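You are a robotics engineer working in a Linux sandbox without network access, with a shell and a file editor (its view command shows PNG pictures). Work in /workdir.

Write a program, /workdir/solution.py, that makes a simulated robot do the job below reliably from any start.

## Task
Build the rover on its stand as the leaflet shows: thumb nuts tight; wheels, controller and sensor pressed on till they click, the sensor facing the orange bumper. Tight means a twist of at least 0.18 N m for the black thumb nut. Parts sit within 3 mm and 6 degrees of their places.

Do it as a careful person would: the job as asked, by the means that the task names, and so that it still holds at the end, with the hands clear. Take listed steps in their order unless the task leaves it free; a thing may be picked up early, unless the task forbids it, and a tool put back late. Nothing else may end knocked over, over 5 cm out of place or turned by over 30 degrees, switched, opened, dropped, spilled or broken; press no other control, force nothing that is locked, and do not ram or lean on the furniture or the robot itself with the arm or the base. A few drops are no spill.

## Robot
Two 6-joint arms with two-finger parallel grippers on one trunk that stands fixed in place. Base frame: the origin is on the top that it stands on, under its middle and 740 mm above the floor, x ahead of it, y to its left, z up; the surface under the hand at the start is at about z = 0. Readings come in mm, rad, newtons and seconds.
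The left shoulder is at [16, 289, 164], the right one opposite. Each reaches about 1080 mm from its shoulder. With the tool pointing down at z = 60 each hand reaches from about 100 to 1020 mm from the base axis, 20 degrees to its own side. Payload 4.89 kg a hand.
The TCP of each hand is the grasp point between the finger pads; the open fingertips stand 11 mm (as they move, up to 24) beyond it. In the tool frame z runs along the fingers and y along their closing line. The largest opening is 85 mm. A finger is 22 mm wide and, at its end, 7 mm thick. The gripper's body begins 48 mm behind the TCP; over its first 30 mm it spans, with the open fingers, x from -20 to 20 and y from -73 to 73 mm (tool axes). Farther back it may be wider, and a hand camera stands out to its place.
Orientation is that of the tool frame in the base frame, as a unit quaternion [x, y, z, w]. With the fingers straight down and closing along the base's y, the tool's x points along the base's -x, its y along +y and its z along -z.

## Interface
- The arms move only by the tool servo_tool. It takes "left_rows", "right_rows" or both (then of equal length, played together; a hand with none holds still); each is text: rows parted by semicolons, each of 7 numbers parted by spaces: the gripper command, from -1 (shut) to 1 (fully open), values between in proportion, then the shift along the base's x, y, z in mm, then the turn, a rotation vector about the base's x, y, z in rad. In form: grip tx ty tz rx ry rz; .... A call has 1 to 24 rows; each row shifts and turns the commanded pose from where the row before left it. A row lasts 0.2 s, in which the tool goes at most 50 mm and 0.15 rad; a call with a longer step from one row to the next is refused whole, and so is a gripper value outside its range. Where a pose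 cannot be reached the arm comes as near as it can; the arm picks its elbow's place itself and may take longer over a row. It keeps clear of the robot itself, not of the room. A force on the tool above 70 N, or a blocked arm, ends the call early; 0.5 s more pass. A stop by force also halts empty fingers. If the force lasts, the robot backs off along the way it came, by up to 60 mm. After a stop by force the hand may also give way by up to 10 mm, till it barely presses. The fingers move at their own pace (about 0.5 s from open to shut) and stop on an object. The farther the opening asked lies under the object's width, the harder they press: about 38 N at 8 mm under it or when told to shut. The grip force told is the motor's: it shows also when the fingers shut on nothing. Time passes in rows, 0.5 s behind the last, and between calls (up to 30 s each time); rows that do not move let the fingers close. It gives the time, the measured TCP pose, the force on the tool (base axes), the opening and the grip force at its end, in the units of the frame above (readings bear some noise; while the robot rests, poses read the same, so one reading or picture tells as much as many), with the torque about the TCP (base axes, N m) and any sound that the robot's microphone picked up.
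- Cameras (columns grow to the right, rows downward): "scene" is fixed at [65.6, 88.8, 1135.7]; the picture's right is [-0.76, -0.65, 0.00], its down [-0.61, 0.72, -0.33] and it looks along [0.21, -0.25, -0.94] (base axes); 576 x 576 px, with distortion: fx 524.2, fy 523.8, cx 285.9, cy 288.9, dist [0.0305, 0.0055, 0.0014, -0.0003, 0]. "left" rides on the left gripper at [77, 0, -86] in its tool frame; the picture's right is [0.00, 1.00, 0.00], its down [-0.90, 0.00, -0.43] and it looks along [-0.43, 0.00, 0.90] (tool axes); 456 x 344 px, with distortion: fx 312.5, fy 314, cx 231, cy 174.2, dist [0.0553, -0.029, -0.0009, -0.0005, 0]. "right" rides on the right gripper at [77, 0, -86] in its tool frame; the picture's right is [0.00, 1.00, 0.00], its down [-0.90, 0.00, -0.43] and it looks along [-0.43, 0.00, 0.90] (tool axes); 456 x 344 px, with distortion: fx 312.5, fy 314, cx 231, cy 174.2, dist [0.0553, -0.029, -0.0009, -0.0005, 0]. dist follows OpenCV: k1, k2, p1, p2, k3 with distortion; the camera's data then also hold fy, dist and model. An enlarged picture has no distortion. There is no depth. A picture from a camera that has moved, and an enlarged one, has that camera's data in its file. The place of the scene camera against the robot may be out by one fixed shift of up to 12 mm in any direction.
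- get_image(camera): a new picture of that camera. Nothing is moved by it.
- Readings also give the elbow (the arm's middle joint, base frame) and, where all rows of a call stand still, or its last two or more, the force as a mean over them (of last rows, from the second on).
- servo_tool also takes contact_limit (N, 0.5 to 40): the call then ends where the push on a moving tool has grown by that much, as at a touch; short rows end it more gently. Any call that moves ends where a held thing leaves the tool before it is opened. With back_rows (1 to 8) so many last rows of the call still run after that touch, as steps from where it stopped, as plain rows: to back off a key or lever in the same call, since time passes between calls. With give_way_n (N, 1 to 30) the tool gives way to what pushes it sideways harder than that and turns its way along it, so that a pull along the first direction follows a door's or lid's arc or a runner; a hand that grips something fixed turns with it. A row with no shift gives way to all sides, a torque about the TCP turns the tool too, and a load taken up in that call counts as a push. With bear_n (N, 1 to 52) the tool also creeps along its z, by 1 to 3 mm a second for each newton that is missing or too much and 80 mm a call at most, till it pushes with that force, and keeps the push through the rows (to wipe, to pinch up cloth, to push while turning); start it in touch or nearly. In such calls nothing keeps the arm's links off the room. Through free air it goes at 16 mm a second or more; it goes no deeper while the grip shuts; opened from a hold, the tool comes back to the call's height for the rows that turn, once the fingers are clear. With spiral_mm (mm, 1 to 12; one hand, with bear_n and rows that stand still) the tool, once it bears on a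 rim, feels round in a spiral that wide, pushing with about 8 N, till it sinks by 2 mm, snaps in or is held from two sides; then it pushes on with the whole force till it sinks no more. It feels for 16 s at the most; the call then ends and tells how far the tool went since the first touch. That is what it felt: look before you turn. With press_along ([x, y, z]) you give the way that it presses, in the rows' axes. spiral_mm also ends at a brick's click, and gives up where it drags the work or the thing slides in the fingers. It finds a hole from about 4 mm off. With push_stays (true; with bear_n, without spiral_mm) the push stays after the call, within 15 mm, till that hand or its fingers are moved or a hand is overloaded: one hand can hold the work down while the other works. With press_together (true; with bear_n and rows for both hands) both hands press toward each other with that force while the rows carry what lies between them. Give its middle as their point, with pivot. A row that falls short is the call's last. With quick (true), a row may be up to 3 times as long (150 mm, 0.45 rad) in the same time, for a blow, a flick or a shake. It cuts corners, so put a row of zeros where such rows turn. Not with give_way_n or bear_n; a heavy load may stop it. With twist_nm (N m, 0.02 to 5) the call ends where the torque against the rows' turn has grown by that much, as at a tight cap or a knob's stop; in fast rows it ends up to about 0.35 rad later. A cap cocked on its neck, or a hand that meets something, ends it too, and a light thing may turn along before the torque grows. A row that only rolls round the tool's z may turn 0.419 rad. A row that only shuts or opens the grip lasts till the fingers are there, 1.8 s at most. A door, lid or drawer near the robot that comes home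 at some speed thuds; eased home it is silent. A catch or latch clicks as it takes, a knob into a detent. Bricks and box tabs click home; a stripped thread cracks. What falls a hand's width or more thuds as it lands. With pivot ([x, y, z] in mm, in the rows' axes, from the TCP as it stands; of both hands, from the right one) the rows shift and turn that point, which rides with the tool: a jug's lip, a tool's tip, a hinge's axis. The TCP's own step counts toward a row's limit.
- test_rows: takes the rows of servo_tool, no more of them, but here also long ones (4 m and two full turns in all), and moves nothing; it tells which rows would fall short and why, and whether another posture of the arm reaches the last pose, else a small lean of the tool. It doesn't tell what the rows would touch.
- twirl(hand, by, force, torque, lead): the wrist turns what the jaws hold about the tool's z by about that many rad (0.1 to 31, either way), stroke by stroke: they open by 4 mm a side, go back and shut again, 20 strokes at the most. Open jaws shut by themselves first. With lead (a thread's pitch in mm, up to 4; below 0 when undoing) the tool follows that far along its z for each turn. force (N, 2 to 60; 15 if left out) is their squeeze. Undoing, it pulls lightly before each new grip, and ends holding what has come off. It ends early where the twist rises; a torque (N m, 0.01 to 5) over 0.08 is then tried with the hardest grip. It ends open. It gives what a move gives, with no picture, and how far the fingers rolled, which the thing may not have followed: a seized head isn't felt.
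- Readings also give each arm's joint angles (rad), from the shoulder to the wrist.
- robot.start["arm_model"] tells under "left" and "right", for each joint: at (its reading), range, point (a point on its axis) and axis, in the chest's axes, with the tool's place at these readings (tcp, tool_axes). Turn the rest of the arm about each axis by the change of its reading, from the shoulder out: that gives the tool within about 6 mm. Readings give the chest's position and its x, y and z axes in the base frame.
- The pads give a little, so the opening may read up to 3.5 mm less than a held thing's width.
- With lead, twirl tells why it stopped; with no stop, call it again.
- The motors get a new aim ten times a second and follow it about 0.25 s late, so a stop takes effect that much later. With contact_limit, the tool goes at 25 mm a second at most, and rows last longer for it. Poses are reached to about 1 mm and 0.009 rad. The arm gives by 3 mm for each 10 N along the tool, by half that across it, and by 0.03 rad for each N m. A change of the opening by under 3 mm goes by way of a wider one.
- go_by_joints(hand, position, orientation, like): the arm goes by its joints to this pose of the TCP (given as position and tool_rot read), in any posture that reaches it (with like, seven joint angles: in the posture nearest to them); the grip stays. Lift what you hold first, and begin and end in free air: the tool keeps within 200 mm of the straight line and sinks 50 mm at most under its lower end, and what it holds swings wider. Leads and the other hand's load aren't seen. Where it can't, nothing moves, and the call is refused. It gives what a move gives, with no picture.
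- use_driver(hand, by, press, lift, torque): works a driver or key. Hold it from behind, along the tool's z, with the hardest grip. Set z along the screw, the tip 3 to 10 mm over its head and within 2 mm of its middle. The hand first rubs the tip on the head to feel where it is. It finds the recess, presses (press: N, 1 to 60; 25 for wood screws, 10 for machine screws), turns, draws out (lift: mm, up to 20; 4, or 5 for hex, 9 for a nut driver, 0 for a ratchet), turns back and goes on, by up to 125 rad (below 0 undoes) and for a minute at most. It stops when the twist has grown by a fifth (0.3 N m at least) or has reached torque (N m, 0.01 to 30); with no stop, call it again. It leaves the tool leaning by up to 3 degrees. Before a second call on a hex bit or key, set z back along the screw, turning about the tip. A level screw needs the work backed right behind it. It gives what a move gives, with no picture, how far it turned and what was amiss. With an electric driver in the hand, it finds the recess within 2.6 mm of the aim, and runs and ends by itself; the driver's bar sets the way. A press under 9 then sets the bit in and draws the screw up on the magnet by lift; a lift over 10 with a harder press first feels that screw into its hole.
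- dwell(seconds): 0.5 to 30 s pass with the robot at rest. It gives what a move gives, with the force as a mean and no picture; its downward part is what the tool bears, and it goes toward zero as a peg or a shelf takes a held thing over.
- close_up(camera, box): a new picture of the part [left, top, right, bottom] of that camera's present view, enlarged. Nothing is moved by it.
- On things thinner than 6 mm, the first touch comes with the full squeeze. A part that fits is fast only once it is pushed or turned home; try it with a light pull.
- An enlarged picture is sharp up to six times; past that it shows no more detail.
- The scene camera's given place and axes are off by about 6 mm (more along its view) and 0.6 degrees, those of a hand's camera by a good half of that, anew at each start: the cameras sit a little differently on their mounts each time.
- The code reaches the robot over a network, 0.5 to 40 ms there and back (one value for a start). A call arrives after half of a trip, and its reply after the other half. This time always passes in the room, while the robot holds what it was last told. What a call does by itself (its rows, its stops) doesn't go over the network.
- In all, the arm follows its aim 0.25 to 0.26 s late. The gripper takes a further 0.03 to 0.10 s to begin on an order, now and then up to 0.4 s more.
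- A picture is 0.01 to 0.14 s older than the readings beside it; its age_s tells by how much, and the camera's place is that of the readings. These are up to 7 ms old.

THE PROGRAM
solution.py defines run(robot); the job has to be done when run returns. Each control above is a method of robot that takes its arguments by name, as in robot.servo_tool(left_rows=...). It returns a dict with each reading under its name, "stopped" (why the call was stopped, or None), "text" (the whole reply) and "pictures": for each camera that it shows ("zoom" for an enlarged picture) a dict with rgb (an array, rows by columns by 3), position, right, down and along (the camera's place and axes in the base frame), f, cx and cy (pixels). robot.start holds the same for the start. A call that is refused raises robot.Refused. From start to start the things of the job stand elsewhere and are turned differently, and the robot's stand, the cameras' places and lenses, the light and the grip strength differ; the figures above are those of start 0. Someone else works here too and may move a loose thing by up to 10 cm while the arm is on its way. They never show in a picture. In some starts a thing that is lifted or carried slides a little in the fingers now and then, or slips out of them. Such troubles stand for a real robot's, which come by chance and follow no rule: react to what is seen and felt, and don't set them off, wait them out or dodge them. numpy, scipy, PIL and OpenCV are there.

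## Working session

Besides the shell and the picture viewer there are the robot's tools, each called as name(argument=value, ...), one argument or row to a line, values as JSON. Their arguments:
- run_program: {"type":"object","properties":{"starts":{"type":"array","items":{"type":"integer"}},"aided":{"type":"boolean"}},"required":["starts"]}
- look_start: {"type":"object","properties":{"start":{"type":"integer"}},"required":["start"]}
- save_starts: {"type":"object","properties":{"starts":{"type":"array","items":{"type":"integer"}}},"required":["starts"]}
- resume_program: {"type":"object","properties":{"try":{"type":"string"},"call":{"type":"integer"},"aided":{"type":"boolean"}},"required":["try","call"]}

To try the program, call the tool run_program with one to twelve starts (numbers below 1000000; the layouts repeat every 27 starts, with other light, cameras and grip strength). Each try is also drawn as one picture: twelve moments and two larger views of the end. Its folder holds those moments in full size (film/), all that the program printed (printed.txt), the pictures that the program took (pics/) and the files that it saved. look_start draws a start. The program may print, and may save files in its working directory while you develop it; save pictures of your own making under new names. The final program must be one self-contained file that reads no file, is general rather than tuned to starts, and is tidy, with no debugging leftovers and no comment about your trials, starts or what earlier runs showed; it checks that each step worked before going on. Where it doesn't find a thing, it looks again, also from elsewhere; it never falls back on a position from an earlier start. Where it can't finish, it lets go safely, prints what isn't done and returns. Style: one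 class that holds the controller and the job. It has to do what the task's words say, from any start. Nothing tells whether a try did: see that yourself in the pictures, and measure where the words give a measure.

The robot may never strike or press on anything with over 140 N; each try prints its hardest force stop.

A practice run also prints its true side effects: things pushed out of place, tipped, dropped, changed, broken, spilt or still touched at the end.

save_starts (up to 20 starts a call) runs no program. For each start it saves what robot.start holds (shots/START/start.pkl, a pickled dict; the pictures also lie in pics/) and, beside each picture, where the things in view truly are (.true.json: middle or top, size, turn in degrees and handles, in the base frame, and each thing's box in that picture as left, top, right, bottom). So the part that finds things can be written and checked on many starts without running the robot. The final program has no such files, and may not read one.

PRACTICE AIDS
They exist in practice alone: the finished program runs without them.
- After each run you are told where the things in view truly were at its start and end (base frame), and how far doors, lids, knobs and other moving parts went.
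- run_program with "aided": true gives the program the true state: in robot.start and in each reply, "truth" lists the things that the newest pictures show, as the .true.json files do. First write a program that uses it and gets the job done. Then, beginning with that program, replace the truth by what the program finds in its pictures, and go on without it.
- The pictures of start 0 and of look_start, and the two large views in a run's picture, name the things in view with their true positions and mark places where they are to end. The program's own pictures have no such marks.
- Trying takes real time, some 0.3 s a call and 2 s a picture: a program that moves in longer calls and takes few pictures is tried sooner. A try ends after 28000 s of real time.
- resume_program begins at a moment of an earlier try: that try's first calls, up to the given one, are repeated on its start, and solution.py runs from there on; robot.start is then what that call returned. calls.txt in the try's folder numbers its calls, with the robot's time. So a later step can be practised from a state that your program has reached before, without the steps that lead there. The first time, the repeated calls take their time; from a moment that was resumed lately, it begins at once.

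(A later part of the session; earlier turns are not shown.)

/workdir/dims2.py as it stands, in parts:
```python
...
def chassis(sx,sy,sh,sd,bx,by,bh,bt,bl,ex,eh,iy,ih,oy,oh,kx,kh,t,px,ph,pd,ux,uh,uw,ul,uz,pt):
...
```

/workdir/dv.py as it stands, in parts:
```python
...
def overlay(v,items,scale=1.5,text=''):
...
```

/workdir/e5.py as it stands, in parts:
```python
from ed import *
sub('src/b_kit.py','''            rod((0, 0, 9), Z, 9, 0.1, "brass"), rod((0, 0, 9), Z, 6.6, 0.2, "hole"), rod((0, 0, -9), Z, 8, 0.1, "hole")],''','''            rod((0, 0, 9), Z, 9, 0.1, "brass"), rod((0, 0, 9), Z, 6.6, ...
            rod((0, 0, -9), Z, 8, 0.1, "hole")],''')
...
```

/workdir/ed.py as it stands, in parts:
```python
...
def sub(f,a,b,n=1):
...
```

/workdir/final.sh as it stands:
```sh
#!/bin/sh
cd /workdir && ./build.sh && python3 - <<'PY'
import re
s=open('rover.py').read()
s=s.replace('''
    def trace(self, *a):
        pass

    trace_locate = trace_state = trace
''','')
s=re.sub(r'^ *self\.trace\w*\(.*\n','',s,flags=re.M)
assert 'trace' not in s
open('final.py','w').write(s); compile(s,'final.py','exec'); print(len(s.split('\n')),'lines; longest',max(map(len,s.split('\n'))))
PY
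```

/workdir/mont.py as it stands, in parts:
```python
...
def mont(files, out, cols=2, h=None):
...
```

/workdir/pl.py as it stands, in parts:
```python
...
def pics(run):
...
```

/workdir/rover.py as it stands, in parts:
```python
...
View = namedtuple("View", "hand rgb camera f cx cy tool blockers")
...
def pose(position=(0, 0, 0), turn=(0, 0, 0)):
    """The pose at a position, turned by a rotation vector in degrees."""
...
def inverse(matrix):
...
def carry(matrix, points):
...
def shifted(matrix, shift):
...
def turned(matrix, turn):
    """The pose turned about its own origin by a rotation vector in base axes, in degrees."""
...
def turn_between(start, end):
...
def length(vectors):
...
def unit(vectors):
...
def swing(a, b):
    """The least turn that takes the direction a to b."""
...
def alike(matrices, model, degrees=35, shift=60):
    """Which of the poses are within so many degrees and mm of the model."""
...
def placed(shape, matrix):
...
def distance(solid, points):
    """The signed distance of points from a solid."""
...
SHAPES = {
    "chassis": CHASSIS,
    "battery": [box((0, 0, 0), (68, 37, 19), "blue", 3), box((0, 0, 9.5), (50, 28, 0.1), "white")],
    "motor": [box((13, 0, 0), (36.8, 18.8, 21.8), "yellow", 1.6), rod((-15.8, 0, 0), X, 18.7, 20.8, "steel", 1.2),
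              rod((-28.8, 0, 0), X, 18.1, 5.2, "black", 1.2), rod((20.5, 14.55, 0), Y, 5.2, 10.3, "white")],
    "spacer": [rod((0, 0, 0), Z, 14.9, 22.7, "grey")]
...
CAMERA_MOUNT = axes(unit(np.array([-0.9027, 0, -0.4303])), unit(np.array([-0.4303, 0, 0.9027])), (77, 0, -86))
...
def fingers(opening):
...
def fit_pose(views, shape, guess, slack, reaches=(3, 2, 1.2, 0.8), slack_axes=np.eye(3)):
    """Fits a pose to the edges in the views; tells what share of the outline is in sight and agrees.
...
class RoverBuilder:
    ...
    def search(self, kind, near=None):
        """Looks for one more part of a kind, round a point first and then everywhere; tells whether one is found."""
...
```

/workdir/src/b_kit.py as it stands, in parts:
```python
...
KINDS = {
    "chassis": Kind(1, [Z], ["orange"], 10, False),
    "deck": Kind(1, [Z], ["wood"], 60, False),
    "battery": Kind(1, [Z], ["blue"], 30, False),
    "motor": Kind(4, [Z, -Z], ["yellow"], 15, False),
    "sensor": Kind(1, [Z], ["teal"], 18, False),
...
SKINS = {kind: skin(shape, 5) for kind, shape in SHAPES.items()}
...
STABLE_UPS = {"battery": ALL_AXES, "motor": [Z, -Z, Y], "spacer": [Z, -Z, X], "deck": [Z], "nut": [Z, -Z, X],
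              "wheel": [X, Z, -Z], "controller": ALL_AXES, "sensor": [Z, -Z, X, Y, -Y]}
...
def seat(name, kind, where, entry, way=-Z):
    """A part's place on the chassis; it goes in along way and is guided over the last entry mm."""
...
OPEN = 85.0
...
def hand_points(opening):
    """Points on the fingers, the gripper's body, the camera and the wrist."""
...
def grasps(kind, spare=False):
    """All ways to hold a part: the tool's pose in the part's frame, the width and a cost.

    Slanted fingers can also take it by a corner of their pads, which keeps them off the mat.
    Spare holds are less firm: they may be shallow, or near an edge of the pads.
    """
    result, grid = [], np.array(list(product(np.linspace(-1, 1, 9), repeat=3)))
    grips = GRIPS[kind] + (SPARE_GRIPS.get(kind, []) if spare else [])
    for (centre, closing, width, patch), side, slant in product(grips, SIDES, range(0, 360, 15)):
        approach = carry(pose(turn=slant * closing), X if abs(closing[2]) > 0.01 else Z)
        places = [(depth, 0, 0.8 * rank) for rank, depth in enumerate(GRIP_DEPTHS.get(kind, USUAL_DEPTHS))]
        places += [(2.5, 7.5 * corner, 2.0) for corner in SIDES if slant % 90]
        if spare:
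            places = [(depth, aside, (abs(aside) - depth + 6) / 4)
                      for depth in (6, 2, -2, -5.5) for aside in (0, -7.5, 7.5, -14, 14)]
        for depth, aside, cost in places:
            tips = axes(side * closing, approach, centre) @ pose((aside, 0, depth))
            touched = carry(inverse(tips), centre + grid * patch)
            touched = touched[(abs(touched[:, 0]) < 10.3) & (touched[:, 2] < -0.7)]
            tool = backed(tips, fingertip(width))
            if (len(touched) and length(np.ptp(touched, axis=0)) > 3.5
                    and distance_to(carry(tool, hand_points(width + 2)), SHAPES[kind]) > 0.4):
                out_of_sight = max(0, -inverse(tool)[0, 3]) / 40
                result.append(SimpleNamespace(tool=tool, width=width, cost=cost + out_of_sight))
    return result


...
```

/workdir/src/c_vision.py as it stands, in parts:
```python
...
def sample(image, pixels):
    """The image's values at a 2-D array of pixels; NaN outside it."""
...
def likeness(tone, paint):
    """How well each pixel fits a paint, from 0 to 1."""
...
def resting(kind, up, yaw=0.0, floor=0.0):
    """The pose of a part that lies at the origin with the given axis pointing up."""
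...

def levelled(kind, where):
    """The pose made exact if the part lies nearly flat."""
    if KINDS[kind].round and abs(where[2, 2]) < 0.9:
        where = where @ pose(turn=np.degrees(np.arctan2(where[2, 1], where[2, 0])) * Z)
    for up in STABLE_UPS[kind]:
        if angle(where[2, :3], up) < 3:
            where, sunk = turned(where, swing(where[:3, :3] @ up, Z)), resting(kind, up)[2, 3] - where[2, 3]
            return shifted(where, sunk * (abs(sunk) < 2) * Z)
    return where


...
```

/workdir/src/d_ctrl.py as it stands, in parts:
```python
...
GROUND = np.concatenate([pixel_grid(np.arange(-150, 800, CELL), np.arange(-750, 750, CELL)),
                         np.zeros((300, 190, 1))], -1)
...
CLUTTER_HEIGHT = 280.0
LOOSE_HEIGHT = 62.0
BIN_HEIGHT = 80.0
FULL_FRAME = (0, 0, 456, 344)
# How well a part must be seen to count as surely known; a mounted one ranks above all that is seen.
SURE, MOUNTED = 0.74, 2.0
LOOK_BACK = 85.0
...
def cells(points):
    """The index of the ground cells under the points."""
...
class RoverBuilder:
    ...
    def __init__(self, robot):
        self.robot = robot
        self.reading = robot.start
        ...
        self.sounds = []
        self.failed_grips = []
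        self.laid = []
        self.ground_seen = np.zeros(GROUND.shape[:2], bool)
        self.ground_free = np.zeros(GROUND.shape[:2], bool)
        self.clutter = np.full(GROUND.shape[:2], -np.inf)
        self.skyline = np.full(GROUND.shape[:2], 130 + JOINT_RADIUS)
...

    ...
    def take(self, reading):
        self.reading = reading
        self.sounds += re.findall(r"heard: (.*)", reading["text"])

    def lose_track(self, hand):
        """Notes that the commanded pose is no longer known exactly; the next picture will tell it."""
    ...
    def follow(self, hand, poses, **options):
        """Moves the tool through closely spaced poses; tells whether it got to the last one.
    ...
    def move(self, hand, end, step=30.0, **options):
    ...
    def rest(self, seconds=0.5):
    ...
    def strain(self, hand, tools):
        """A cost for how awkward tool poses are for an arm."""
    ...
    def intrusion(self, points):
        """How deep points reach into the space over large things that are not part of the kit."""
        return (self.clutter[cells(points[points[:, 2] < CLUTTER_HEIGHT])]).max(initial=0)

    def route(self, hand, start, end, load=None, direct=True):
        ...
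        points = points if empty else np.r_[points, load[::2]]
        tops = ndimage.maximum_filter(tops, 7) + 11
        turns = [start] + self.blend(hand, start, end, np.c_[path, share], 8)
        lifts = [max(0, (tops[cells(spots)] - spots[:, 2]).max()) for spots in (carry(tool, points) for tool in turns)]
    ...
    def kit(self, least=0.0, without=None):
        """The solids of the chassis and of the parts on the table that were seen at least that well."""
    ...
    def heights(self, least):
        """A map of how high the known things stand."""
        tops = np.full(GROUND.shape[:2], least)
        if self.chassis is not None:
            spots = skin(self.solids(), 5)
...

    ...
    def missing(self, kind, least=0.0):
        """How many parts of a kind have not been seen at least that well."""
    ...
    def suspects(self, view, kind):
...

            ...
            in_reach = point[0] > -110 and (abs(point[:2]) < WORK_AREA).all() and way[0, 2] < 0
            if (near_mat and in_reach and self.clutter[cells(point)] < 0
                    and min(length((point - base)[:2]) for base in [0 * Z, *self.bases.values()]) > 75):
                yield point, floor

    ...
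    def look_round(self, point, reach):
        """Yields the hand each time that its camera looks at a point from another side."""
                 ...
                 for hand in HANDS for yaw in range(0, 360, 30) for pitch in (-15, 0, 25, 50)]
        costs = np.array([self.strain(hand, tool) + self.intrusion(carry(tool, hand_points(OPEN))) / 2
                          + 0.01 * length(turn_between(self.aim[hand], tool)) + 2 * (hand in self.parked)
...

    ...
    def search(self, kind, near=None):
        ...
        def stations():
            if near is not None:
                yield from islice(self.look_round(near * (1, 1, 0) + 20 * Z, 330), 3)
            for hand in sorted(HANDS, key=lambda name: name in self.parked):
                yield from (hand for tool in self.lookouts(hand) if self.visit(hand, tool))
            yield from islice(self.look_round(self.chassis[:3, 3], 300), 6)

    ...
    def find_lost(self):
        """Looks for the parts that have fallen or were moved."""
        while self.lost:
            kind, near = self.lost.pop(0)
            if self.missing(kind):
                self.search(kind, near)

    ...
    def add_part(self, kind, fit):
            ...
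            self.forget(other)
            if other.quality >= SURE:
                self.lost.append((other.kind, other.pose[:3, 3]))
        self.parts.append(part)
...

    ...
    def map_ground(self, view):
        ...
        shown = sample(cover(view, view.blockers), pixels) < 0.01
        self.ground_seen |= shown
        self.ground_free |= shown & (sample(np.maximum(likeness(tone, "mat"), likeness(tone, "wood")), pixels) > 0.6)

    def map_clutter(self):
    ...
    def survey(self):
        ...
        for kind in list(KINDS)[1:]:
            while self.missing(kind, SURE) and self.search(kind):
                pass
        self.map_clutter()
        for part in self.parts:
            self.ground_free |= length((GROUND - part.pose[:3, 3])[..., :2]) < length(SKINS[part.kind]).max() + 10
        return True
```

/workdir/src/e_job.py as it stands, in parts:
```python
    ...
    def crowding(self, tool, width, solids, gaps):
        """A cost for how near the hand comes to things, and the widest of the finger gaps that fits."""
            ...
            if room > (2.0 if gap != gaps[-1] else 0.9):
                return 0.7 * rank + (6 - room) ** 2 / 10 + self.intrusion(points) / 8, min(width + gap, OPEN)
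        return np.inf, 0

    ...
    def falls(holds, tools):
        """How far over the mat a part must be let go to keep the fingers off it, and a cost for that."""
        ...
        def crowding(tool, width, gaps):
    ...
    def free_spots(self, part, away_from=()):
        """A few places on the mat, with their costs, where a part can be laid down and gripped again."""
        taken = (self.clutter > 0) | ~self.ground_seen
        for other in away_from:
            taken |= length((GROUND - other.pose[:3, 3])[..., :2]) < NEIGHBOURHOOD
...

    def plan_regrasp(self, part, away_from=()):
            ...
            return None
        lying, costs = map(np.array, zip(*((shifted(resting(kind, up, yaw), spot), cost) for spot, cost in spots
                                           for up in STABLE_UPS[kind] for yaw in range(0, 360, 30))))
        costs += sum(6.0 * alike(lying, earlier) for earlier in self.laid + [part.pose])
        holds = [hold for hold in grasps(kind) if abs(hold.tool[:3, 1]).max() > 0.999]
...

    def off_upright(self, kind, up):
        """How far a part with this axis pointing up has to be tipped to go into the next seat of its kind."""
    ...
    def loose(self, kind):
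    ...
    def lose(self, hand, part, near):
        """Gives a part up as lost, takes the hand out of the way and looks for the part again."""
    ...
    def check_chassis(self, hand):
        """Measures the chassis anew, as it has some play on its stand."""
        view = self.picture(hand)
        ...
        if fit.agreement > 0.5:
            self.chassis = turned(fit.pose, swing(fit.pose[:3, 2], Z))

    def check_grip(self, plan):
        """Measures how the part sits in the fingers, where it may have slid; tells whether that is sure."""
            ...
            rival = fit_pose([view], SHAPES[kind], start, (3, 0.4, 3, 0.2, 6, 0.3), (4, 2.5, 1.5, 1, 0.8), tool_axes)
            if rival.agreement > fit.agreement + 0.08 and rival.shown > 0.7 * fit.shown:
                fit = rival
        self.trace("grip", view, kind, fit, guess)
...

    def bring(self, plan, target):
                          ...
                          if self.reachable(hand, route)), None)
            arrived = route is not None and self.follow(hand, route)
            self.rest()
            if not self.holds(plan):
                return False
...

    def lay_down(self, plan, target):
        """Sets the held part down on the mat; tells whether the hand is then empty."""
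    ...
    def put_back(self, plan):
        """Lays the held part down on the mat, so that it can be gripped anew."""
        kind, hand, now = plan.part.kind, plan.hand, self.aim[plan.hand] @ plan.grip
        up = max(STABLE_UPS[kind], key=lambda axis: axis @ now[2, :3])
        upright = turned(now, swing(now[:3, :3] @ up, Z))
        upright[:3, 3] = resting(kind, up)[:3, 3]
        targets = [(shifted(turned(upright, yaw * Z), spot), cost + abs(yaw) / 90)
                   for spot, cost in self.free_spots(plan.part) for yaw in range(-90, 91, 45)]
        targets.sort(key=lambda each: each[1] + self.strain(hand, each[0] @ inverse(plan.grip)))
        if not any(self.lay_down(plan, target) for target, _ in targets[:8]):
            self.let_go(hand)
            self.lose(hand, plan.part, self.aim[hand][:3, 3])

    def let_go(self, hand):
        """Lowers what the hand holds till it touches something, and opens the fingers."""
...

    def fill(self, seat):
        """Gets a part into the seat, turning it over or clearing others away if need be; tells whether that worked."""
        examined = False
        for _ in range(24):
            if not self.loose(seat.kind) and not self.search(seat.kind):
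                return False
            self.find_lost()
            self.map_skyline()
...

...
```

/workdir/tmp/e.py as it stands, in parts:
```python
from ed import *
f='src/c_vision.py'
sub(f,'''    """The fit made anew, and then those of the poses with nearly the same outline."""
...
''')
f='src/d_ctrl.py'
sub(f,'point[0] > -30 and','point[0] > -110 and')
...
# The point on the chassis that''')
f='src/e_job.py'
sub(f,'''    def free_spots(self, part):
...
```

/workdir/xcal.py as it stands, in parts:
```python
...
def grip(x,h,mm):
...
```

View /workdir/tmp/a.png

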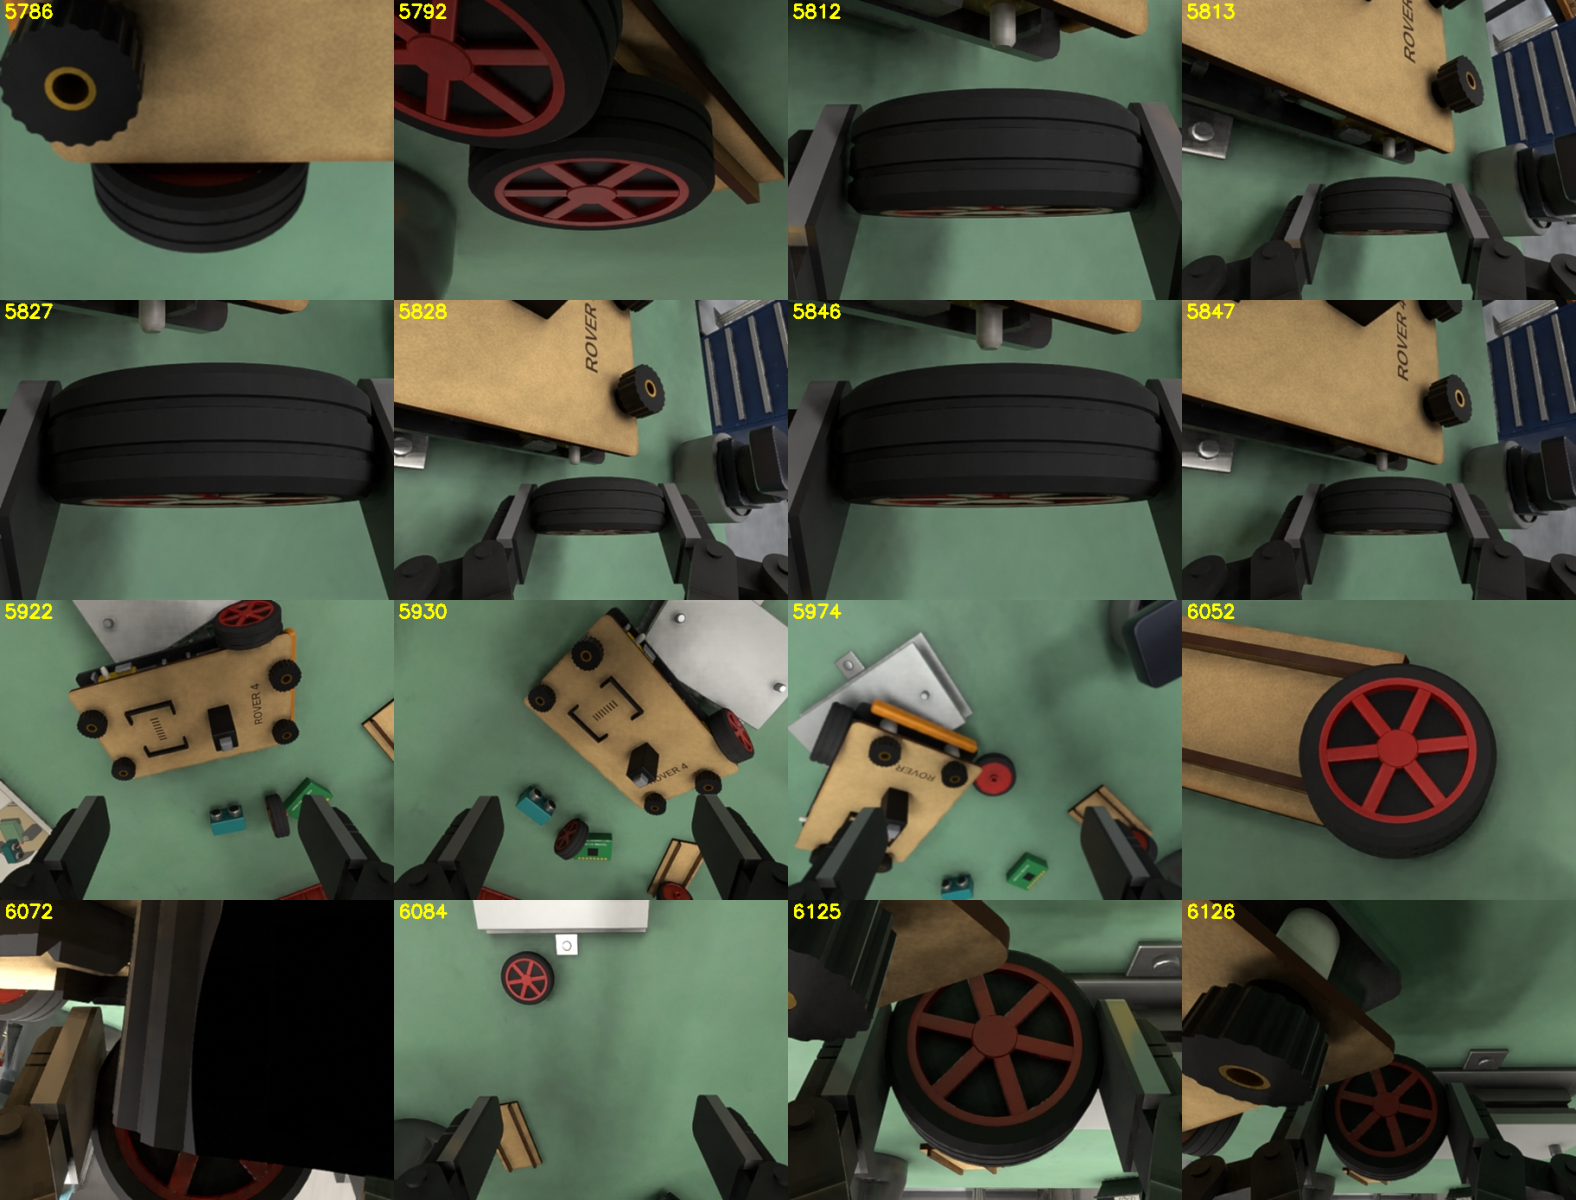

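```bash
cd /workdir && cat dv.py | head -40; cat > t46.py <<'E'
from pl import *
from dv import overlay
from PIL import Image
from mont import mont
P={os.path.basename(f).split('_')[0]:(n,t,f,tool,d) for n,t,f,tool,d in pics('032_start22')}
def view(k,opening=55.5):
    n,t,f,tool,d=P[k]; rgb=np.asarray(Image.open(f).convert('RGB'),np.float32)
    return View('right',rgb,tool@CAMERA_MOUNT,d['f'],d['cx']-.5,d['cy']-.5,tool,placed(fingers(opening),tool))
if __name__=='__main__':
    np.set_printoptions(precision=2,suppress=True)
    wheel=pose((202,-366,19)); grip=inverse(P['5804'][3])@wheel; grip[1,3]=0; print(grip)
    ims=[]
    for k in ('5812','5827','5846'):
        v=view(k); guess=v.tool@grip; A=v.tool[:3,:3]
        print(k,guess[:3,3],guess[:3,2])
        fit=fit_pose([v],SHAPES['wheel'],guess,(0.3,0.4,0.1,0.1,0.3,0.3),(1.5,1,.8),A); print(' base',fit[1:],(fit.pose-guess)[:3,3]@A)
        best=fit
        for shift, turn in product((0 * Z, 3 * Z, 4 * X, -4 * X), (0, -7, 7)):
            start = v.tool @ pose(shift + 12 * Z, turn * Y) @ pose(-12 * Z) @ grip
            r = fit_pose([v], SHAPES['wheel'], start, (3, 0.4, 3, 0.2, 6, 0.3), (4, 2.5, 1.5, 1, 0.8), A)
            print('   ',shift,turn,np.array(r[1:]),(r.pose-guess)[:3,3]@A,turn_between(guess,r.pose)@A)
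            if r.agreement>best.agreement+.08 and r.shown>.7*best.shown: best=r
        ims+=[overlay(v,[(SHAPES['wheel'],guess)],1.5,k),overlay(v,[(SHAPES['wheel'],best.pose)],1.5,k)]
    mont(ims,'tmp/a.png',2)
E
python3 t46.py
```

```text
from rover import *
import rover, pickle
from mont import mont
np.set_printoptions(precision=2,suppress=True,linewidth=200)
def mk(p,fix=np.eye(4)):
    R=Rotation.from_matrix(np.array([p['right'],p['down'],p['along']]).T).as_matrix()
    M=np.eye(4); M[:3,:3]=R; M[:3,3]=p['position']
    return View(p['hand'],p['rgb'].astype(np.float32),M@fix,p['f'],p['cx']-.5,p['cy']-.5,None,[])
def overlay(v,items,scale=1.5,text=''):
    im=cv2.resize(np.clip(v.rgb[:,:,::-1],0,255).astype(np.uint8),None,fx=scale,fy=scale,interpolation=cv2.INTER_CUBIC)
    im=(255*(im/255.)**0.7).astype(np.uint8)
    for shape,M in items:
        eye=v.camera[:3,3]; P,N,c=visible_outline(shape,carry(inverse(M),eye),length(eye-M[:3,3])/v.f*7,placed(v.blockers,inverse(M))); P=P[c]
        for u in project(v,carry(M,P)):
            if abs(u).max()<2000: cv2.circle(im,tuple(np.round(((u+.5)*scale-.5)*8).astype(int).tolist()),6,(255,0,255),-1,cv2.LINE_AA,3)
    cv2.putText(im,text,(3,14),0,0.5,(0,255,255),1)
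    return im
def show(M): return np.r_[M[:3,3],turn_between(np.eye(4),M)].round(2)
def gain(v):
    w=v.rgb; m=(w[...,1]>1.08*w[...,0])&(w[...,1]>1.1*w[...,2]); return (MAT_COLOUR/np.median(w[m],0)).astype(np.float32)
def truth(st):
    import json,glob
    seen={}
    for f in sorted(glob.glob(f'/workdir/shots/{st}/pics/*.true.json')):
        for t in json.load(open(f))['things']: seen[(t['name'],tuple(t['centre']))]=t
    return list(seen.values())
import json
from PIL import Image
def loadview(path,state,hand=None):
    j=json.load(open(path+'.json')); j['rgb']=np.array(Image.open(path+'.png').convert('RGB'))
    hand=hand or j.get('camera') or j.get('of'); j['hand']=hand
    v=mk(j,state['correction'][hand]); return v._replace(rgb=v.rgb*(MAT_COLOUR/np.median(state['mat_colours'][hand],0)).astype(np.float32),tool=mk(j).camera@inverse(CAMERA_MOUNT))
def fitdims(items,make,p0,names,reaches=(2,1.2,.8,.6)):
    """items: list of (views,pose). fits shared dims and a pose for each item"""
    p=np.array(p0,float); poses=[M for _,M in items]
    for reach in reaches:
        sh=make(p)
        poses=[fit_pose(vs,sh,M,(1,1,.5,1,1,1),(reach,reach)).pose for (vs,_),M in zip(items,poses)]
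        data=[]
        for (vs,_),M in zip(items,poses):
[[ 0.19  0.68 -0.71  4.43]
 [ 0.96 -0.27 -0.    0.  ]
 [-0.19 -0.68 -0.7  10.31]
 [ 0.    0.    0.    1.  ]]
5812 [236.91  42.35  55.44] [-0.  1. -0.]
 base (np.float64(0.5611111111111111), 0.967741935483871, np.int64(44)) [-0.37  0.35  0.  ]
    [0. 0. 0.] 0 [  0.79   1.   227.  ] [ 0.72  0.18 -1.97] [ 0.18  3.07 -0.46]
    [0. 0. 0.] -7 [ 0.53  1.   20.  ] [ 5.26 -0.19 -3.2 ] [-0.01 -5.36  0.  ]
    [0. 0. 0.] 7 [  0.78   1.   221.  ] [ 0.76  0.15 -2.02] [ 0.21  3.07 -0.45]
    [0. 0. 3.] 0 [  0.82   0.97 256.  ] [ 0.07  0.42 -1.12] [ 0.18  2.87 -0.44]
    [0. 0. 3.] -7 [0.51 0.99 7.  ] [ 4.87  0.26 -1.48] [-0.06 -7.44  0.11]
    [0. 0. 3.] 7 [  0.78   1.   228.  ] [ 0.65  0.23 -1.88] [ 0.21  3.08 -0.45]
    [4. 0. 0.] 0 [ 0.5  1.  -3. ] [ 6.54 -0.24 -3.46] [-0.07 -7.19  0.11]
    [4. 0. 0.] -7 [ 0.53  1.   24.  ] [ 9.15 -0.03 -6.59] [ 0.01 -6.77 -0.03]
    [4. 0. 0.] 7 [  0.77   1.   223.  ] [ 0.82  0.15 -2.09] [ 0.21  3.13 -0.45]
    [-4. -0. -0.] 0 [  0.78   1.   222.  ] [ 0.6   0.28 -1.84] [ 0.18  3.06 -0.46]
    [-4. -0. -0.] -7 [  0.78   0.97 223.  ] [ 0.64  0.24 -1.92] [ 0.14  3.01 -0.45]
    [-4. -0. -0.] 7 [  0.79   0.96 172.  ] [-11.68   0.3   11.09] [ 0.18  5.33 -0.43]
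5827 [235.48  41.18  74.05] [0.06 1.   0.04]
 base (np.float64(0.5963541666666666), 0.964824120603015, np.int64(74)) [-0.53  0.24 -0.02]
    [0. 0. 0.] 0 [  0.7    0.98 147.  ] [ 1.68  0.4  -3.58] [-0.09  3.05  0.18]
    [0. 0. 0.] -7 [ 0.62  1.   92.  ] [ 3.89  0.   -3.99] [ 0.03 -1.52 -0.09]
    [0. 0. 0.] 7 [  0.72   1.   168.  ] [ 2.    0.29 -4.14] [-0.03  3.07  0.03]
    [0. 0. 3.] 0 [  0.83   0.97 277.  ] [ 0.61  0.37 -1.84] [ 0.14  3.02 -0.34]
    [0. 0. 3.] -7 [ 0.59  0.95 66.  ] [ 5.96 -0.2  -2.92] [-0.   -7.45  0.01]
    [0. 0. 3.] 7 [  0.69   0.98 133.  ] [ 1.59  0.43 -3.47] [-0.09  3.04  0.15]
    [4. 0. 0.] 0 [ 0.57  0.93 50.  ] [ 7.49  0.07 -4.74] [ 0.   -7.15  0.01]
    [4. 0. 0.] -7 [ 0.57  0.93 51.  ] [ 7.88  0.2  -5.23] [ 0.02 -7.11 -0.02]
    [4. 0. 0.] 7 [  0.77   1.   200.  ] [ 2.04  0.26 -4.29] [ 0.    2.95 -0.03]
    [-4. -0. -0.] 0 [  0.72   0.98 177.  ] [ 1.44  0.45 -3.23] [-0.07  2.91  0.14]
    [-4. -0. -0.] -7 [  0.72   0.98 183.  ] [ 1.31  0.38 -3.34] [-0.06  2.34  0.14]
    [-4. -0. -0.] 7 [  0.78   0.98 183.  ] [-11.61   0.22  10.64] [ 0.16  4.68 -0.38]
5846 [244.64  37.83  67.37] [0.04 1.   0.05]
 base (np.float64(0.5844155844155844), 0.9673366834170855, np.int64(65)) [-0.39  0.34  0.  ]
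    [0. 0. 0.] 0 [  0.67   0.98 127.  ] [ 1.69  0.39 -3.56] [-0.1   3.01  0.23]
    [0. 0. 0.] -7 [ 0.6   0.99 78.  ] [ 5.95 -0.4  -4.19] [-0.04 -5.23  0.1 ]
    [0. 0. 0.] 7 [  0.69   1.   138.  ] [ 1.81  0.39 -3.71] [-0.11  3.09  0.2 ]
    [0. 0. 3.] 0 [  0.83   0.97 283.  ] [ 0.48  0.48 -1.67] [ 0.14  2.96 -0.35]
    [0. 0. 3.] -7 [ 0.61  0.97 84.  ] [ 5.49 -0.11 -2.47] [-0.02 -7.61  0.05]
    [0. 0. 3.] 7 [  0.65   0.98 131.  ] [ 1.37  0.46 -3.07] [-0.07  2.97  0.12]
    [4. 0. 0.] 0 [ 0.61  0.95 84.  ] [ 6.03 -0.32 -3.15] [-0.03 -7.44  0.07]
    [4. 0. 0.] -7 [ 0.62  0.94 88.  ] [ 6.18 -0.37 -3.32] [-0.06 -7.44  0.13]
    [4. 0. 0.] 7 [  0.71   1.   149.  ] [ 2.16  0.26 -4.18] [-0.08  3.33  0.16]
    [-4. -0. -0.] 0 [  0.74   0.98 202.  ] [ 1.11  0.49 -2.67] [-0.02  2.93  0.02]
    [-4. -0. -0.] -7 [  0.66   0.98 137.  ] [ 1.13  0.52 -2.78] [-0.03  2.81  0.05]
    [-4. -0. -0.] 7 [  0.79   0.97 187.  ] [-11.35   0.22  10.32] [ 0.15  4.7  -0.35]
```

View /workdir/tmp/a.png

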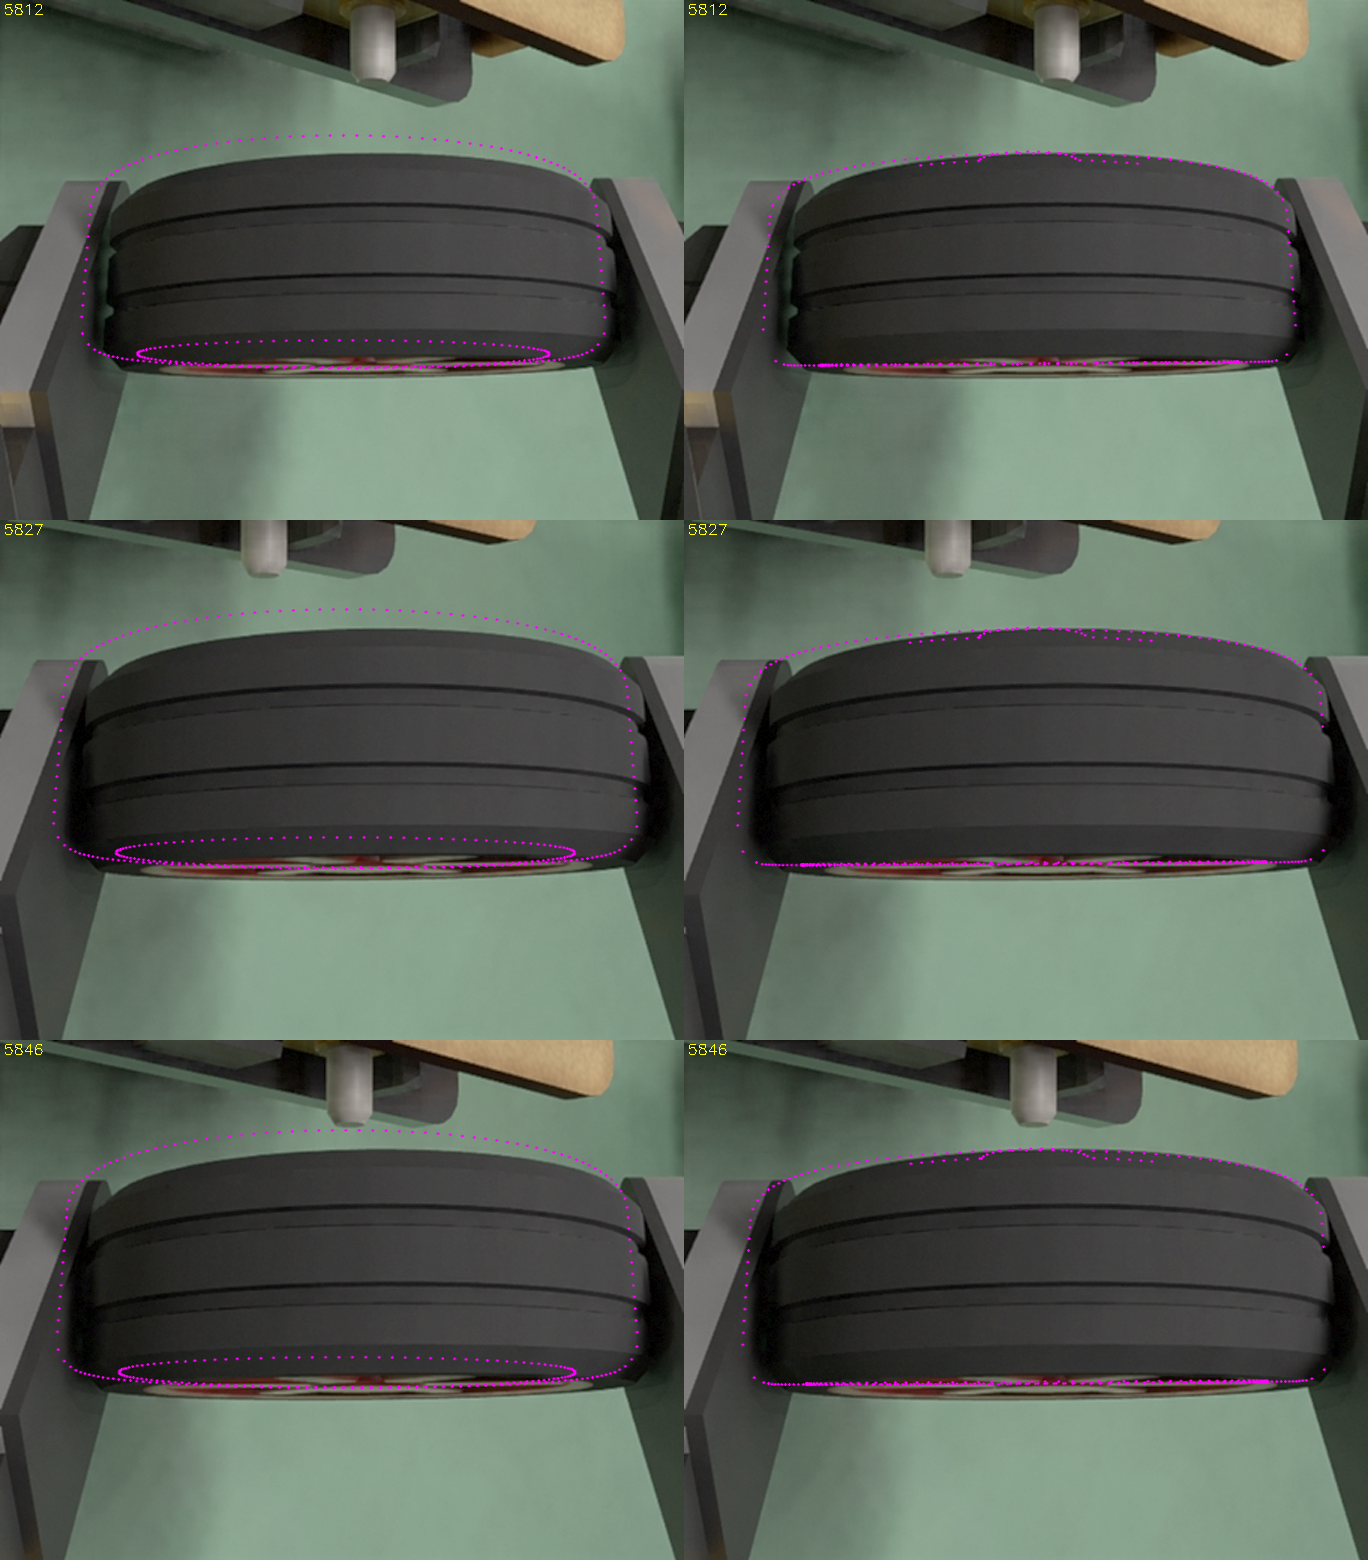

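```bash
cd /workdir && python3 - <<'E'
import re,glob,numpy as np
rows=[]
for f in glob.glob('runs/0[2-3]*_start*/printed.txt'):
    kind=None
    for l in open(f):
        m=re.search(r'PLAN (\w+)',l)
        if m: kind=m[1]
        m=re.search(r' grip o(\d+) a([\d.]+) s([\d.]+) \[(.*?)\] \[(.*?)\]',l)
        if m:
            s=np.array(m[4].split(),float); t=np.array(m[5].split(),float); rows.append((np.linalg.norm(s),f.split('/')[1],kind,m[1],m[2],m[3],s,t))
rows.sort(key=lambda r:-r[0]); print(len(rows))
for r in rows[:28]: print(*r)
E
grep -h 'passed its limit\|blocked' runs/*/printed.txt | cut -c1-200 | sort | uniq -c | sort -rn | head -5; cat ed.py
```

```text
1011
15.196558820996286 025_start84 nut 88 0.56 0.89 [-10.81   0.13  10.68] [ 1.000e-02 -2.803e+01  2.000e-02]
13.286737748597284 023_start65 spacer 24 0.89 0.81 [-7.57 -0.65 10.9 ] [-0.04 12.68  0.02]
7.184859080037687 023_start59 deck 46 0.84 0.61 [ 0.23 -0.13  7.18] [ 0.08 -0.14  0.15]
5.970477367849241 024_start81 wheel 87 0.88 0.99 [-2.63 -0.01  5.36] [-0.05  5.88  0.24]
5.589078636054426 025_start120 nut 83 0.87 0.91 [-1.85 -0.68  5.23] [-0.03  4.69  0.07]
5.1834158621511355 023_start60 motor 46 0.88 0.46 [ 1.43 -0.15 -4.98] [-0.03 -3.43  0.03]
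5.150514537403035 023_start54 motor 36 0.83 0.93 [-0.83 -0.58  5.05] [ 0.28 -9.1  -0.78]
5.0841813500307005 021_start11 motor 12 0.96 0.89 [ 1.24 -0.08  4.93] [0.   1.63 0.13]
4.736127109780734 023_start54 motor 54 0.87 0.50 [ 3.22  0.4  -3.45] [ 0.09 -2.49 -0.09]
4.549593388424948 023_start54 motor 34 0.98 0.91 [-1.34  0.26  4.34] [-0.11 -1.11  0.38]
4.529138991022466 023_start54 motor 58 0.93 0.53 [-2.41 -0.19  3.83] [ 0.06 -4.69 -0.04]
4.507393925540566 021_start0 motor 14 0.78 0.63 [-3.11  0.46  3.23] [ 0.03 -3.35 -0.55]
4.3741742077791095 023_start65 spacer 47 0.90 0.70 [-2.18 -0.13  3.79] [-0.07  1.25 -0.  ]
4.288519558075957 021_start2 nut 130 0.96 0.78 [ 0.01  0.27 -4.28] [0.  0.8 0. ]
4.2300591012419675 021_start0 motor 18 0.86 0.71 [-3.39 -0.02  2.53] [-0.09 -2.8   0.41]
4.166305317664561 021_start0 motor 15 0.83 0.66 [-2.94  0.36  2.93] [ 0.03 -3.65 -0.31]
4.106787065334651 023_start65 spacer 39 0.93 0.80 [-2.15 -0.64  3.44] [-0.1   1.38  0.01]
4.052196934997114 021_start2 spacer 32 0.92 0.68 [-2.49  0.21  3.19] [ 0.03  1.73 -0.  ]
4.044428266145909 023_start56 motor 18 0.89 0.62 [-1.27  0.39  3.82] [-0.    2.38  0.08]
3.9495949159375825 022_start33 spacer 50 0.90 0.73 [-2.17  0.02  3.3 ] [-0.09  0.06 -0.  ]
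3.948100809249936 022_start40 sensor 88 0.93 0.86 [-0.75 -0.45  3.85] [-0.05 -1.72  0.17]
3.8891258657955516 022_start27 motor 14 0.89 0.62 [-1.85 -0.08  3.42] [-0.01  2.17  0.26]
3.866949702284735 021_start6 spacer 73 0.91 0.82 [-2.13 -0.42  3.2 ] [-0.02  0.84  0.  ]
3.7954051167167915 025_start84 battery 2 0.87 0.94 [ 0.07 -0.19  3.79] [0.01 0.08 0.1 ]
3.793402166920876 023_start54 motor 26 0.90 0.44 [-1.03 -0.39  3.63] [0.02 1.75 0.25]
3.7317824159508546 024_start92 motor 6 0.91 0.52 [ 1.81 -0.15 -3.26] [-0.04  1.93 -0.2 ]
3.7231438328380495 022_start28 motor 53 0.83 0.69 [-2.27 -0.08  2.95] [ 0.01 -3.91 -0.28]
3.693643187964966 023_start56 spacer 50 0.88 0.66 [-1.57  0.15  3.34] [-0.   -0.65  0.01]
      1    #3 stop: stopped in row 3 (right hand): the arm was blocked; the commanded pose is now the measured one
      1    #3 stop: stopped in row 2 (right hand): the arm was blocked; the commanded pose is now the measured one
      1    #205 stop: stopped in row 5 (left hand): the force on the tool passed its limit at 91 N (the readings are from after the 
      1    #203 stop: stopped in row 4 (left hand): the force on the tool passed its limit at 98 N (the readings are from after the 
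      1    #201 stop: stopped in row 5 (left hand): the force on the tool passed its limit at 92 N (the readings are from after the 
import re
def sub(f,a,b,n=1):
    p='/workdir/'+f; s=open(p).read()
    assert s.count(a)>=1,('missing',a[:60])
    assert n==0 or s.count(a)==n,('count',s.count(a),a[:60])
    open(p,'w').write(s.replace(a,b))
def func(f,name,new):
    """replace a top-level function or method by name"""
    p='/workdir/'+f; s=open(p).read()
    m=re.search(r'^( *)def %s\(.*?(?=^\s*\n(?:\1(?:def |@|# ---|class )| {0,%d}\S)|\Z)'%(name,0),s,re.S|re.M); assert m,name
    open(p,'w').write(s[:m.start()]+new.strip('\n')+'\n'*bool(new.strip())+s[m.end():])
```

```bash
cd /workdir && cp -r src tmp/src_032 && cat > tmp/p1.py <<'E'
from ed import sub
D,J,K='src/d_ctrl.py','src/e_job.py','src/b_kit.py'
# bins and racks in the height map
sub(D,'''BIN_HEIGHT = 80.0
''','''BIN_HEIGHT, RACK_HEIGHT = 80.0, 12.0
# The robot's time in seconds after which the job is given up, and the knocks after which it is.
TIME_LIMIT, KNOCK_LIMIT = 7000.0, 4
''')
sub(D,'''        self.failed_grips = []
''','''        self.failed_grips = []
        self.knocks = 0
''')
sub(D,'''        self.clutter = np.full''','''        self.ground_wood = np.zeros(GROUND.shape[:2], bool)
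        self.clutter = np.full''')
sub(D,'''        self.sounds += re.findall(r"heard: (.*)", reading["text"])
''','''        self.sounds += re.findall(r"heard: (.*)", reading["text"])
        self.knocks += bool(re.search("passed its limit|was blocked", str(reading.get("stopped"))))
''')
sub(D,'''        """How deep points reach into the space over large things that are not part of the kit."""
        return (self.clutter[cells(points[points[:, 2] < CLUTTER_HEIGHT])]).max(initial=0)
''','''        """A cost for how deep points reach into the space over large things that are not part of the kit."""
        depth = self.clutter[cells(points)]
        among_bins = (points[:, 2] < BIN_HEIGHT) & (points[:, 0] > BINS_AHEAD)
        return depth[points[:, 2] < CLUTTER_HEIGHT].max(initial=0) / 8 + (depth[among_bins] + 12).max(initial=0)
''')
sub(D,'''BIN_HEIGHT, RACK_HEIGHT = 80.0, 12.0
''','''# Clutter farther ahead than the arms' feet may be a stock bin of this height.
BINS_AHEAD, BIN_HEIGHT = 170.0, 80.0
RACK_HEIGHT = 12.0
''')
sub(D,"self.intrusion(carry(tool, hand_points(OPEN))) / 2","4 * self.intrusion(carry(tool, hand_points(OPEN)))")
sub(J,'''                return 0.7 * rank + (6 - room) ** 2 / 10 + self.intrusion(points) / 8, min(width + gap, OPEN)
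''','''                swept = np.concatenate([points - back * tool[:3, 2] for back in (0, LOOK_BACK / 2, LOOK_BACK)])
                return 0.7 * rank + (6 - room) ** 2 / 10 + self.intrusion(swept), min(width + gap, OPEN)
''')
sub(D,'''        tops = np.full(GROUND.shape[:2], least)
''','''        bins = (self.clutter > 0) & (GROUND[..., 0] > BINS_AHEAD)
        tops = np.maximum(np.maximum(BIN_HEIGHT * bins, RACK_HEIGHT * self.ground_wood), least)
''')
sub(D,'''        tops = ndimage.maximum_filter(tops, 7) + 11
''','''        tops = ndimage.maximum_filter(tops, 7) + 11 + 25 * self.knocks
''')
sub(D,'''        self.ground_seen |= shown
        self.ground_free |= shown & (sample(np.maximum(likeness(tone, "mat"), likeness(tone, "wood")), pixels) > 0.6)
''','''        mat, wood = (shown & (sample(likeness(tone, paint), pixels) > 0.6) for paint in ("mat", "wood"))
        self.ground_seen |= shown
        self.ground_free |= mat | wood
        self.ground_wood |= ndimage.binary_opening(wood, np.ones((2, 2)))
''')
sub(D,'''        for part in self.parts:
            self.ground_free |= length((GROUND - part.pose[:3, 3])[..., :2]) < length(SKINS[part.kind]).max() + 10
        return True
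''','''        for part in self.parts:
            under = length((GROUND - part.pose[:3, 3])[..., :2]) < length(SKINS[part.kind]).max() + 10
            self.ground_free |= under
            self.ground_wood |= under & (part.kind == "wheel")
        for deck in self.loose("deck"):
            self.ground_wood &= distance(placed(SHAPES["deck"], deck.pose)[0], GROUND) > 12
        return True
''')
sub(J,"        taken = (self.clutter > 0) | ~self.ground_seen\n","        taken = (self.clutter > -20) | self.ground_wood | ~self.ground_seen\n")
# searching
sub(D,'''            if (near_mat and in_reach and self.clutter[cells(point)] < 0
''','''            if (near_mat and in_reach and self.clutter[cells(point)] < 45
''')
sub(D,'''            if near is not None:
                leads.sort(key=lambda lead: length((lead[0] - near)[:2]))
''','''            if near is not None:
                leads.sort(key=lambda lead: length((lead[0] - near)[:2]))
            leads.sort(key=lambda lead: self.clutter[cells(lead[0])] > 0)
''')
sub(D,'''        while self.lost:
            kind, near = self.lost.pop(0)
            if self.missing(kind):
''','''        lost, self.lost = self.lost, []
        for kind, near in lost:
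            if self.missing(kind):
''')
sub(D,'''            if other.quality >= SURE:
''','''            if other.quality >= SURE and other.kind != kind:
''')
sub(D,'''            while self.missing(kind, SURE) and self.search(kind):
                pass
''','''            for _ in range(KINDS[kind].count):
                if not self.missing(kind, SURE) or not self.search(kind):
                    break
''')
# grip check
sub(J,'''            if rival.agreement > fit.agreement + 0.08 and rival.shown > 0.7 * fit.shown:
''','''            plausible = rival.shown > 0.7 * fit.shown and length((rival.pose - guess)[:3, 3]) < 8
            if plausible and rival.agreement > fit.agreement + 0.08:
''')
sub(K,'''                result.append(SimpleNamespace(tool=tool, width=width, cost=cost + out_of_sight))
''','''                edge_on = kind == "wheel" and abs(unit(carry(tool, CAMERA_MOUNT[:3, 3]))[2]) < 0.3
                result.append(SimpleNamespace(tool=tool, width=width, cost=cost + out_of_sight + 3 * edge_on))
''')
# carrying
sub(J,'''            arrived = route is not None and self.follow(hand, route)
            self.rest()
''','''            knocks = self.knocks
            arrived = route is not None and self.knocks < KNOCK_LIMIT and self.follow(hand, route)
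            if self.knocks > knocks:
                self.move(hand, shifted(self.aim[hand], 30 * Z), 5, contact_limit=8)
            self.rest()
''')
sub(J,'''        kind, hand, now = plan.part.kind, plan.hand, self.aim[plan.hand] @ plan.grip
        up = max(STABLE_UPS[kind], key=lambda axis: axis @ now[2, :3])
        upright = turned(now, swing(now[:3, :3] @ up, Z))
        upright[:3, 3] = resting(kind, up)[:3, 3]
        targets = [(shifted(turned(upright, yaw * Z), spot), cost + abs(yaw) / 90)
                   for spot, cost in self.free_spots(plan.part) for yaw in range(-90, 91, 45)]
        targets.sort(key=lambda each: each[1] + self.strain(hand, each[0] @ inverse(plan.grip)))
        if not any(self.lay_down(plan, target) for target, _ in targets[:8]):
            self.let_go(hand)
            self.lose(hand, plan.part, self.aim[hand][:3, 3])
''','''        for target, plan.fall, plan.release in islice(self.resting_places(plan), 6):
            if self.lay_down(plan, target):
                return
        self.let_go(plan.hand)
        self.lose(plan.hand, plan.part, self.aim[plan.hand][:3, 3])

    def resting_places(self, plan):
        """Yields poses in which the held part can be laid down, each with its fall and the opening that frees it."""
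        kind, hold = plan.part.kind, SimpleNamespace(tool=inverse(plan.grip), width=plan.width)
        spots, solids = self.free_spots(plan.part), self.solids()
        if not spots:
            return
        lying, costs = lying_poses(kind, spots, range(0, 360, 15) if KINDS[kind].round else (0,))
        tools = lying @ hold.tool
        (falls,), (fall_costs,) = self.falls([hold], tools[None])
        costs += self.strain(plan.hand, tools) + fall_costs + [self.off_upright(kind, up) / 20 for up in lying[:, 2, :3]]
        for _ in range(60):
            best = costs.argmin()
            if costs[best] == np.inf:
                return
            cost, release = self.crowding(shifted(tools[best], falls[best] * Z), plan.width, solids, (8, 4))
            if cost < 15:
                yield lying[best], falls[best], release
            costs += np.where(alike(tools, tools[best], 8, 8), np.inf, 2.0 * alike(tools, tools[best]))
''')
sub(J,'''        lying, costs = map(np.array, zip(*((shifted(resting(kind, up, yaw), spot), cost) for spot, cost in spots
                                           for up in STABLE_UPS[kind] for yaw in range(0, 360, 30))))
''','''        lying, costs = lying_poses(kind, spots)
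''')
sub('src/c_vision.py','''def levelled(kind, where):''','''def lying_poses(kind, spots, spins=(0,)):
    """The poses in which a part can lie at the spots (place, cost), spun about its z axis, and their costs."""
    poses = [resting(kind, up, yaw) @ pose(turn=spin * Z) for up in STABLE_UPS[kind] for yaw in range(0, 360, 30)
             for spin in (spins if up[2] == 0 else (0,))]
    return (np.concatenate([pose(spot) @ np.array(poses) for spot, _ in spots]),
            np.repeat([cost for _, cost in spots], len(poses)))


def levelled(kind, where):''')
# checks in fill
sub(J,'''        examined = False
        for _ in range(24):
            if not self.loose(seat.kind) and not self.search(seat.kind):
                return False
''','''        examined = False
        for _ in range(24):
            if not self.fit_to_go_on() or not (self.loose(seat.kind) or self.search(seat.kind)):
                return False
''')
sub(J,'''    def fill(self, seat):''','''    def fit_to_go_on(self):
        """Whether time is left and, if an arm has knocked against something, the chassis is still on its stand."""
        if self.reading["time_s"] > TIME_LIMIT or self.knocks >= KNOCK_LIMIT:
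            print("The work has taken too long or met too many obstacles.")
            return False
        if self.knocks > self.knocks_checked:
            self.knocks_checked = self.knocks
            if not any(self.check_chassis(hand) for hand in islice(self.look_round(self.chassis[:3, 3], 300), 3)):
                print("The chassis is no longer seen on its stand.")
                return False
        return True

    def fill(self, seat):''')
sub(D,"        self.knocks = 0\n","        self.knocks = self.knocks_checked = 0\n")
sub(J,'''"""Measures the chassis anew, as it has some play on its stand."""''','''"""Measures the chassis anew, as it has some play on its stand; tells whether it was seen there."""''')
sub(J,'''            self.chassis = turned(fit.pose, swing(fit.pose[:3, 2], Z))
''','''            self.chassis = turned(fit.pose, swing(fit.pose[:3, 2], Z))
        return fit.agreement > 0.5
''')
E
PYTHONPATH=. python3 tmp/p1.py && ./final.sh && grep -n 'tops = np.maximum(self.heights' -B3 -A3 src/d_ctrl.py
```

```text
2040 lines; longest 121
319-        """Notes how high the middle of an arm's joint has to stay over each place."""
320-        offsets = np.arange(-JOINT_RADIUS, JOINT_RADIUS + 1, CELL)
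321-        squares = JOINT_RADIUS ** 2 - offsets ** 2 - offsets[:, None] ** 2
322:        tops = np.maximum(self.heights(10.0), BIN_HEIGHT * (self.clutter > 0))
323-        self.skyline = ndimage.grey_dilation(tops, footprint=squares >= 0, structure=np.sqrt(squares.clip(0)))
324-
325-    def pose_of(self, part):
```

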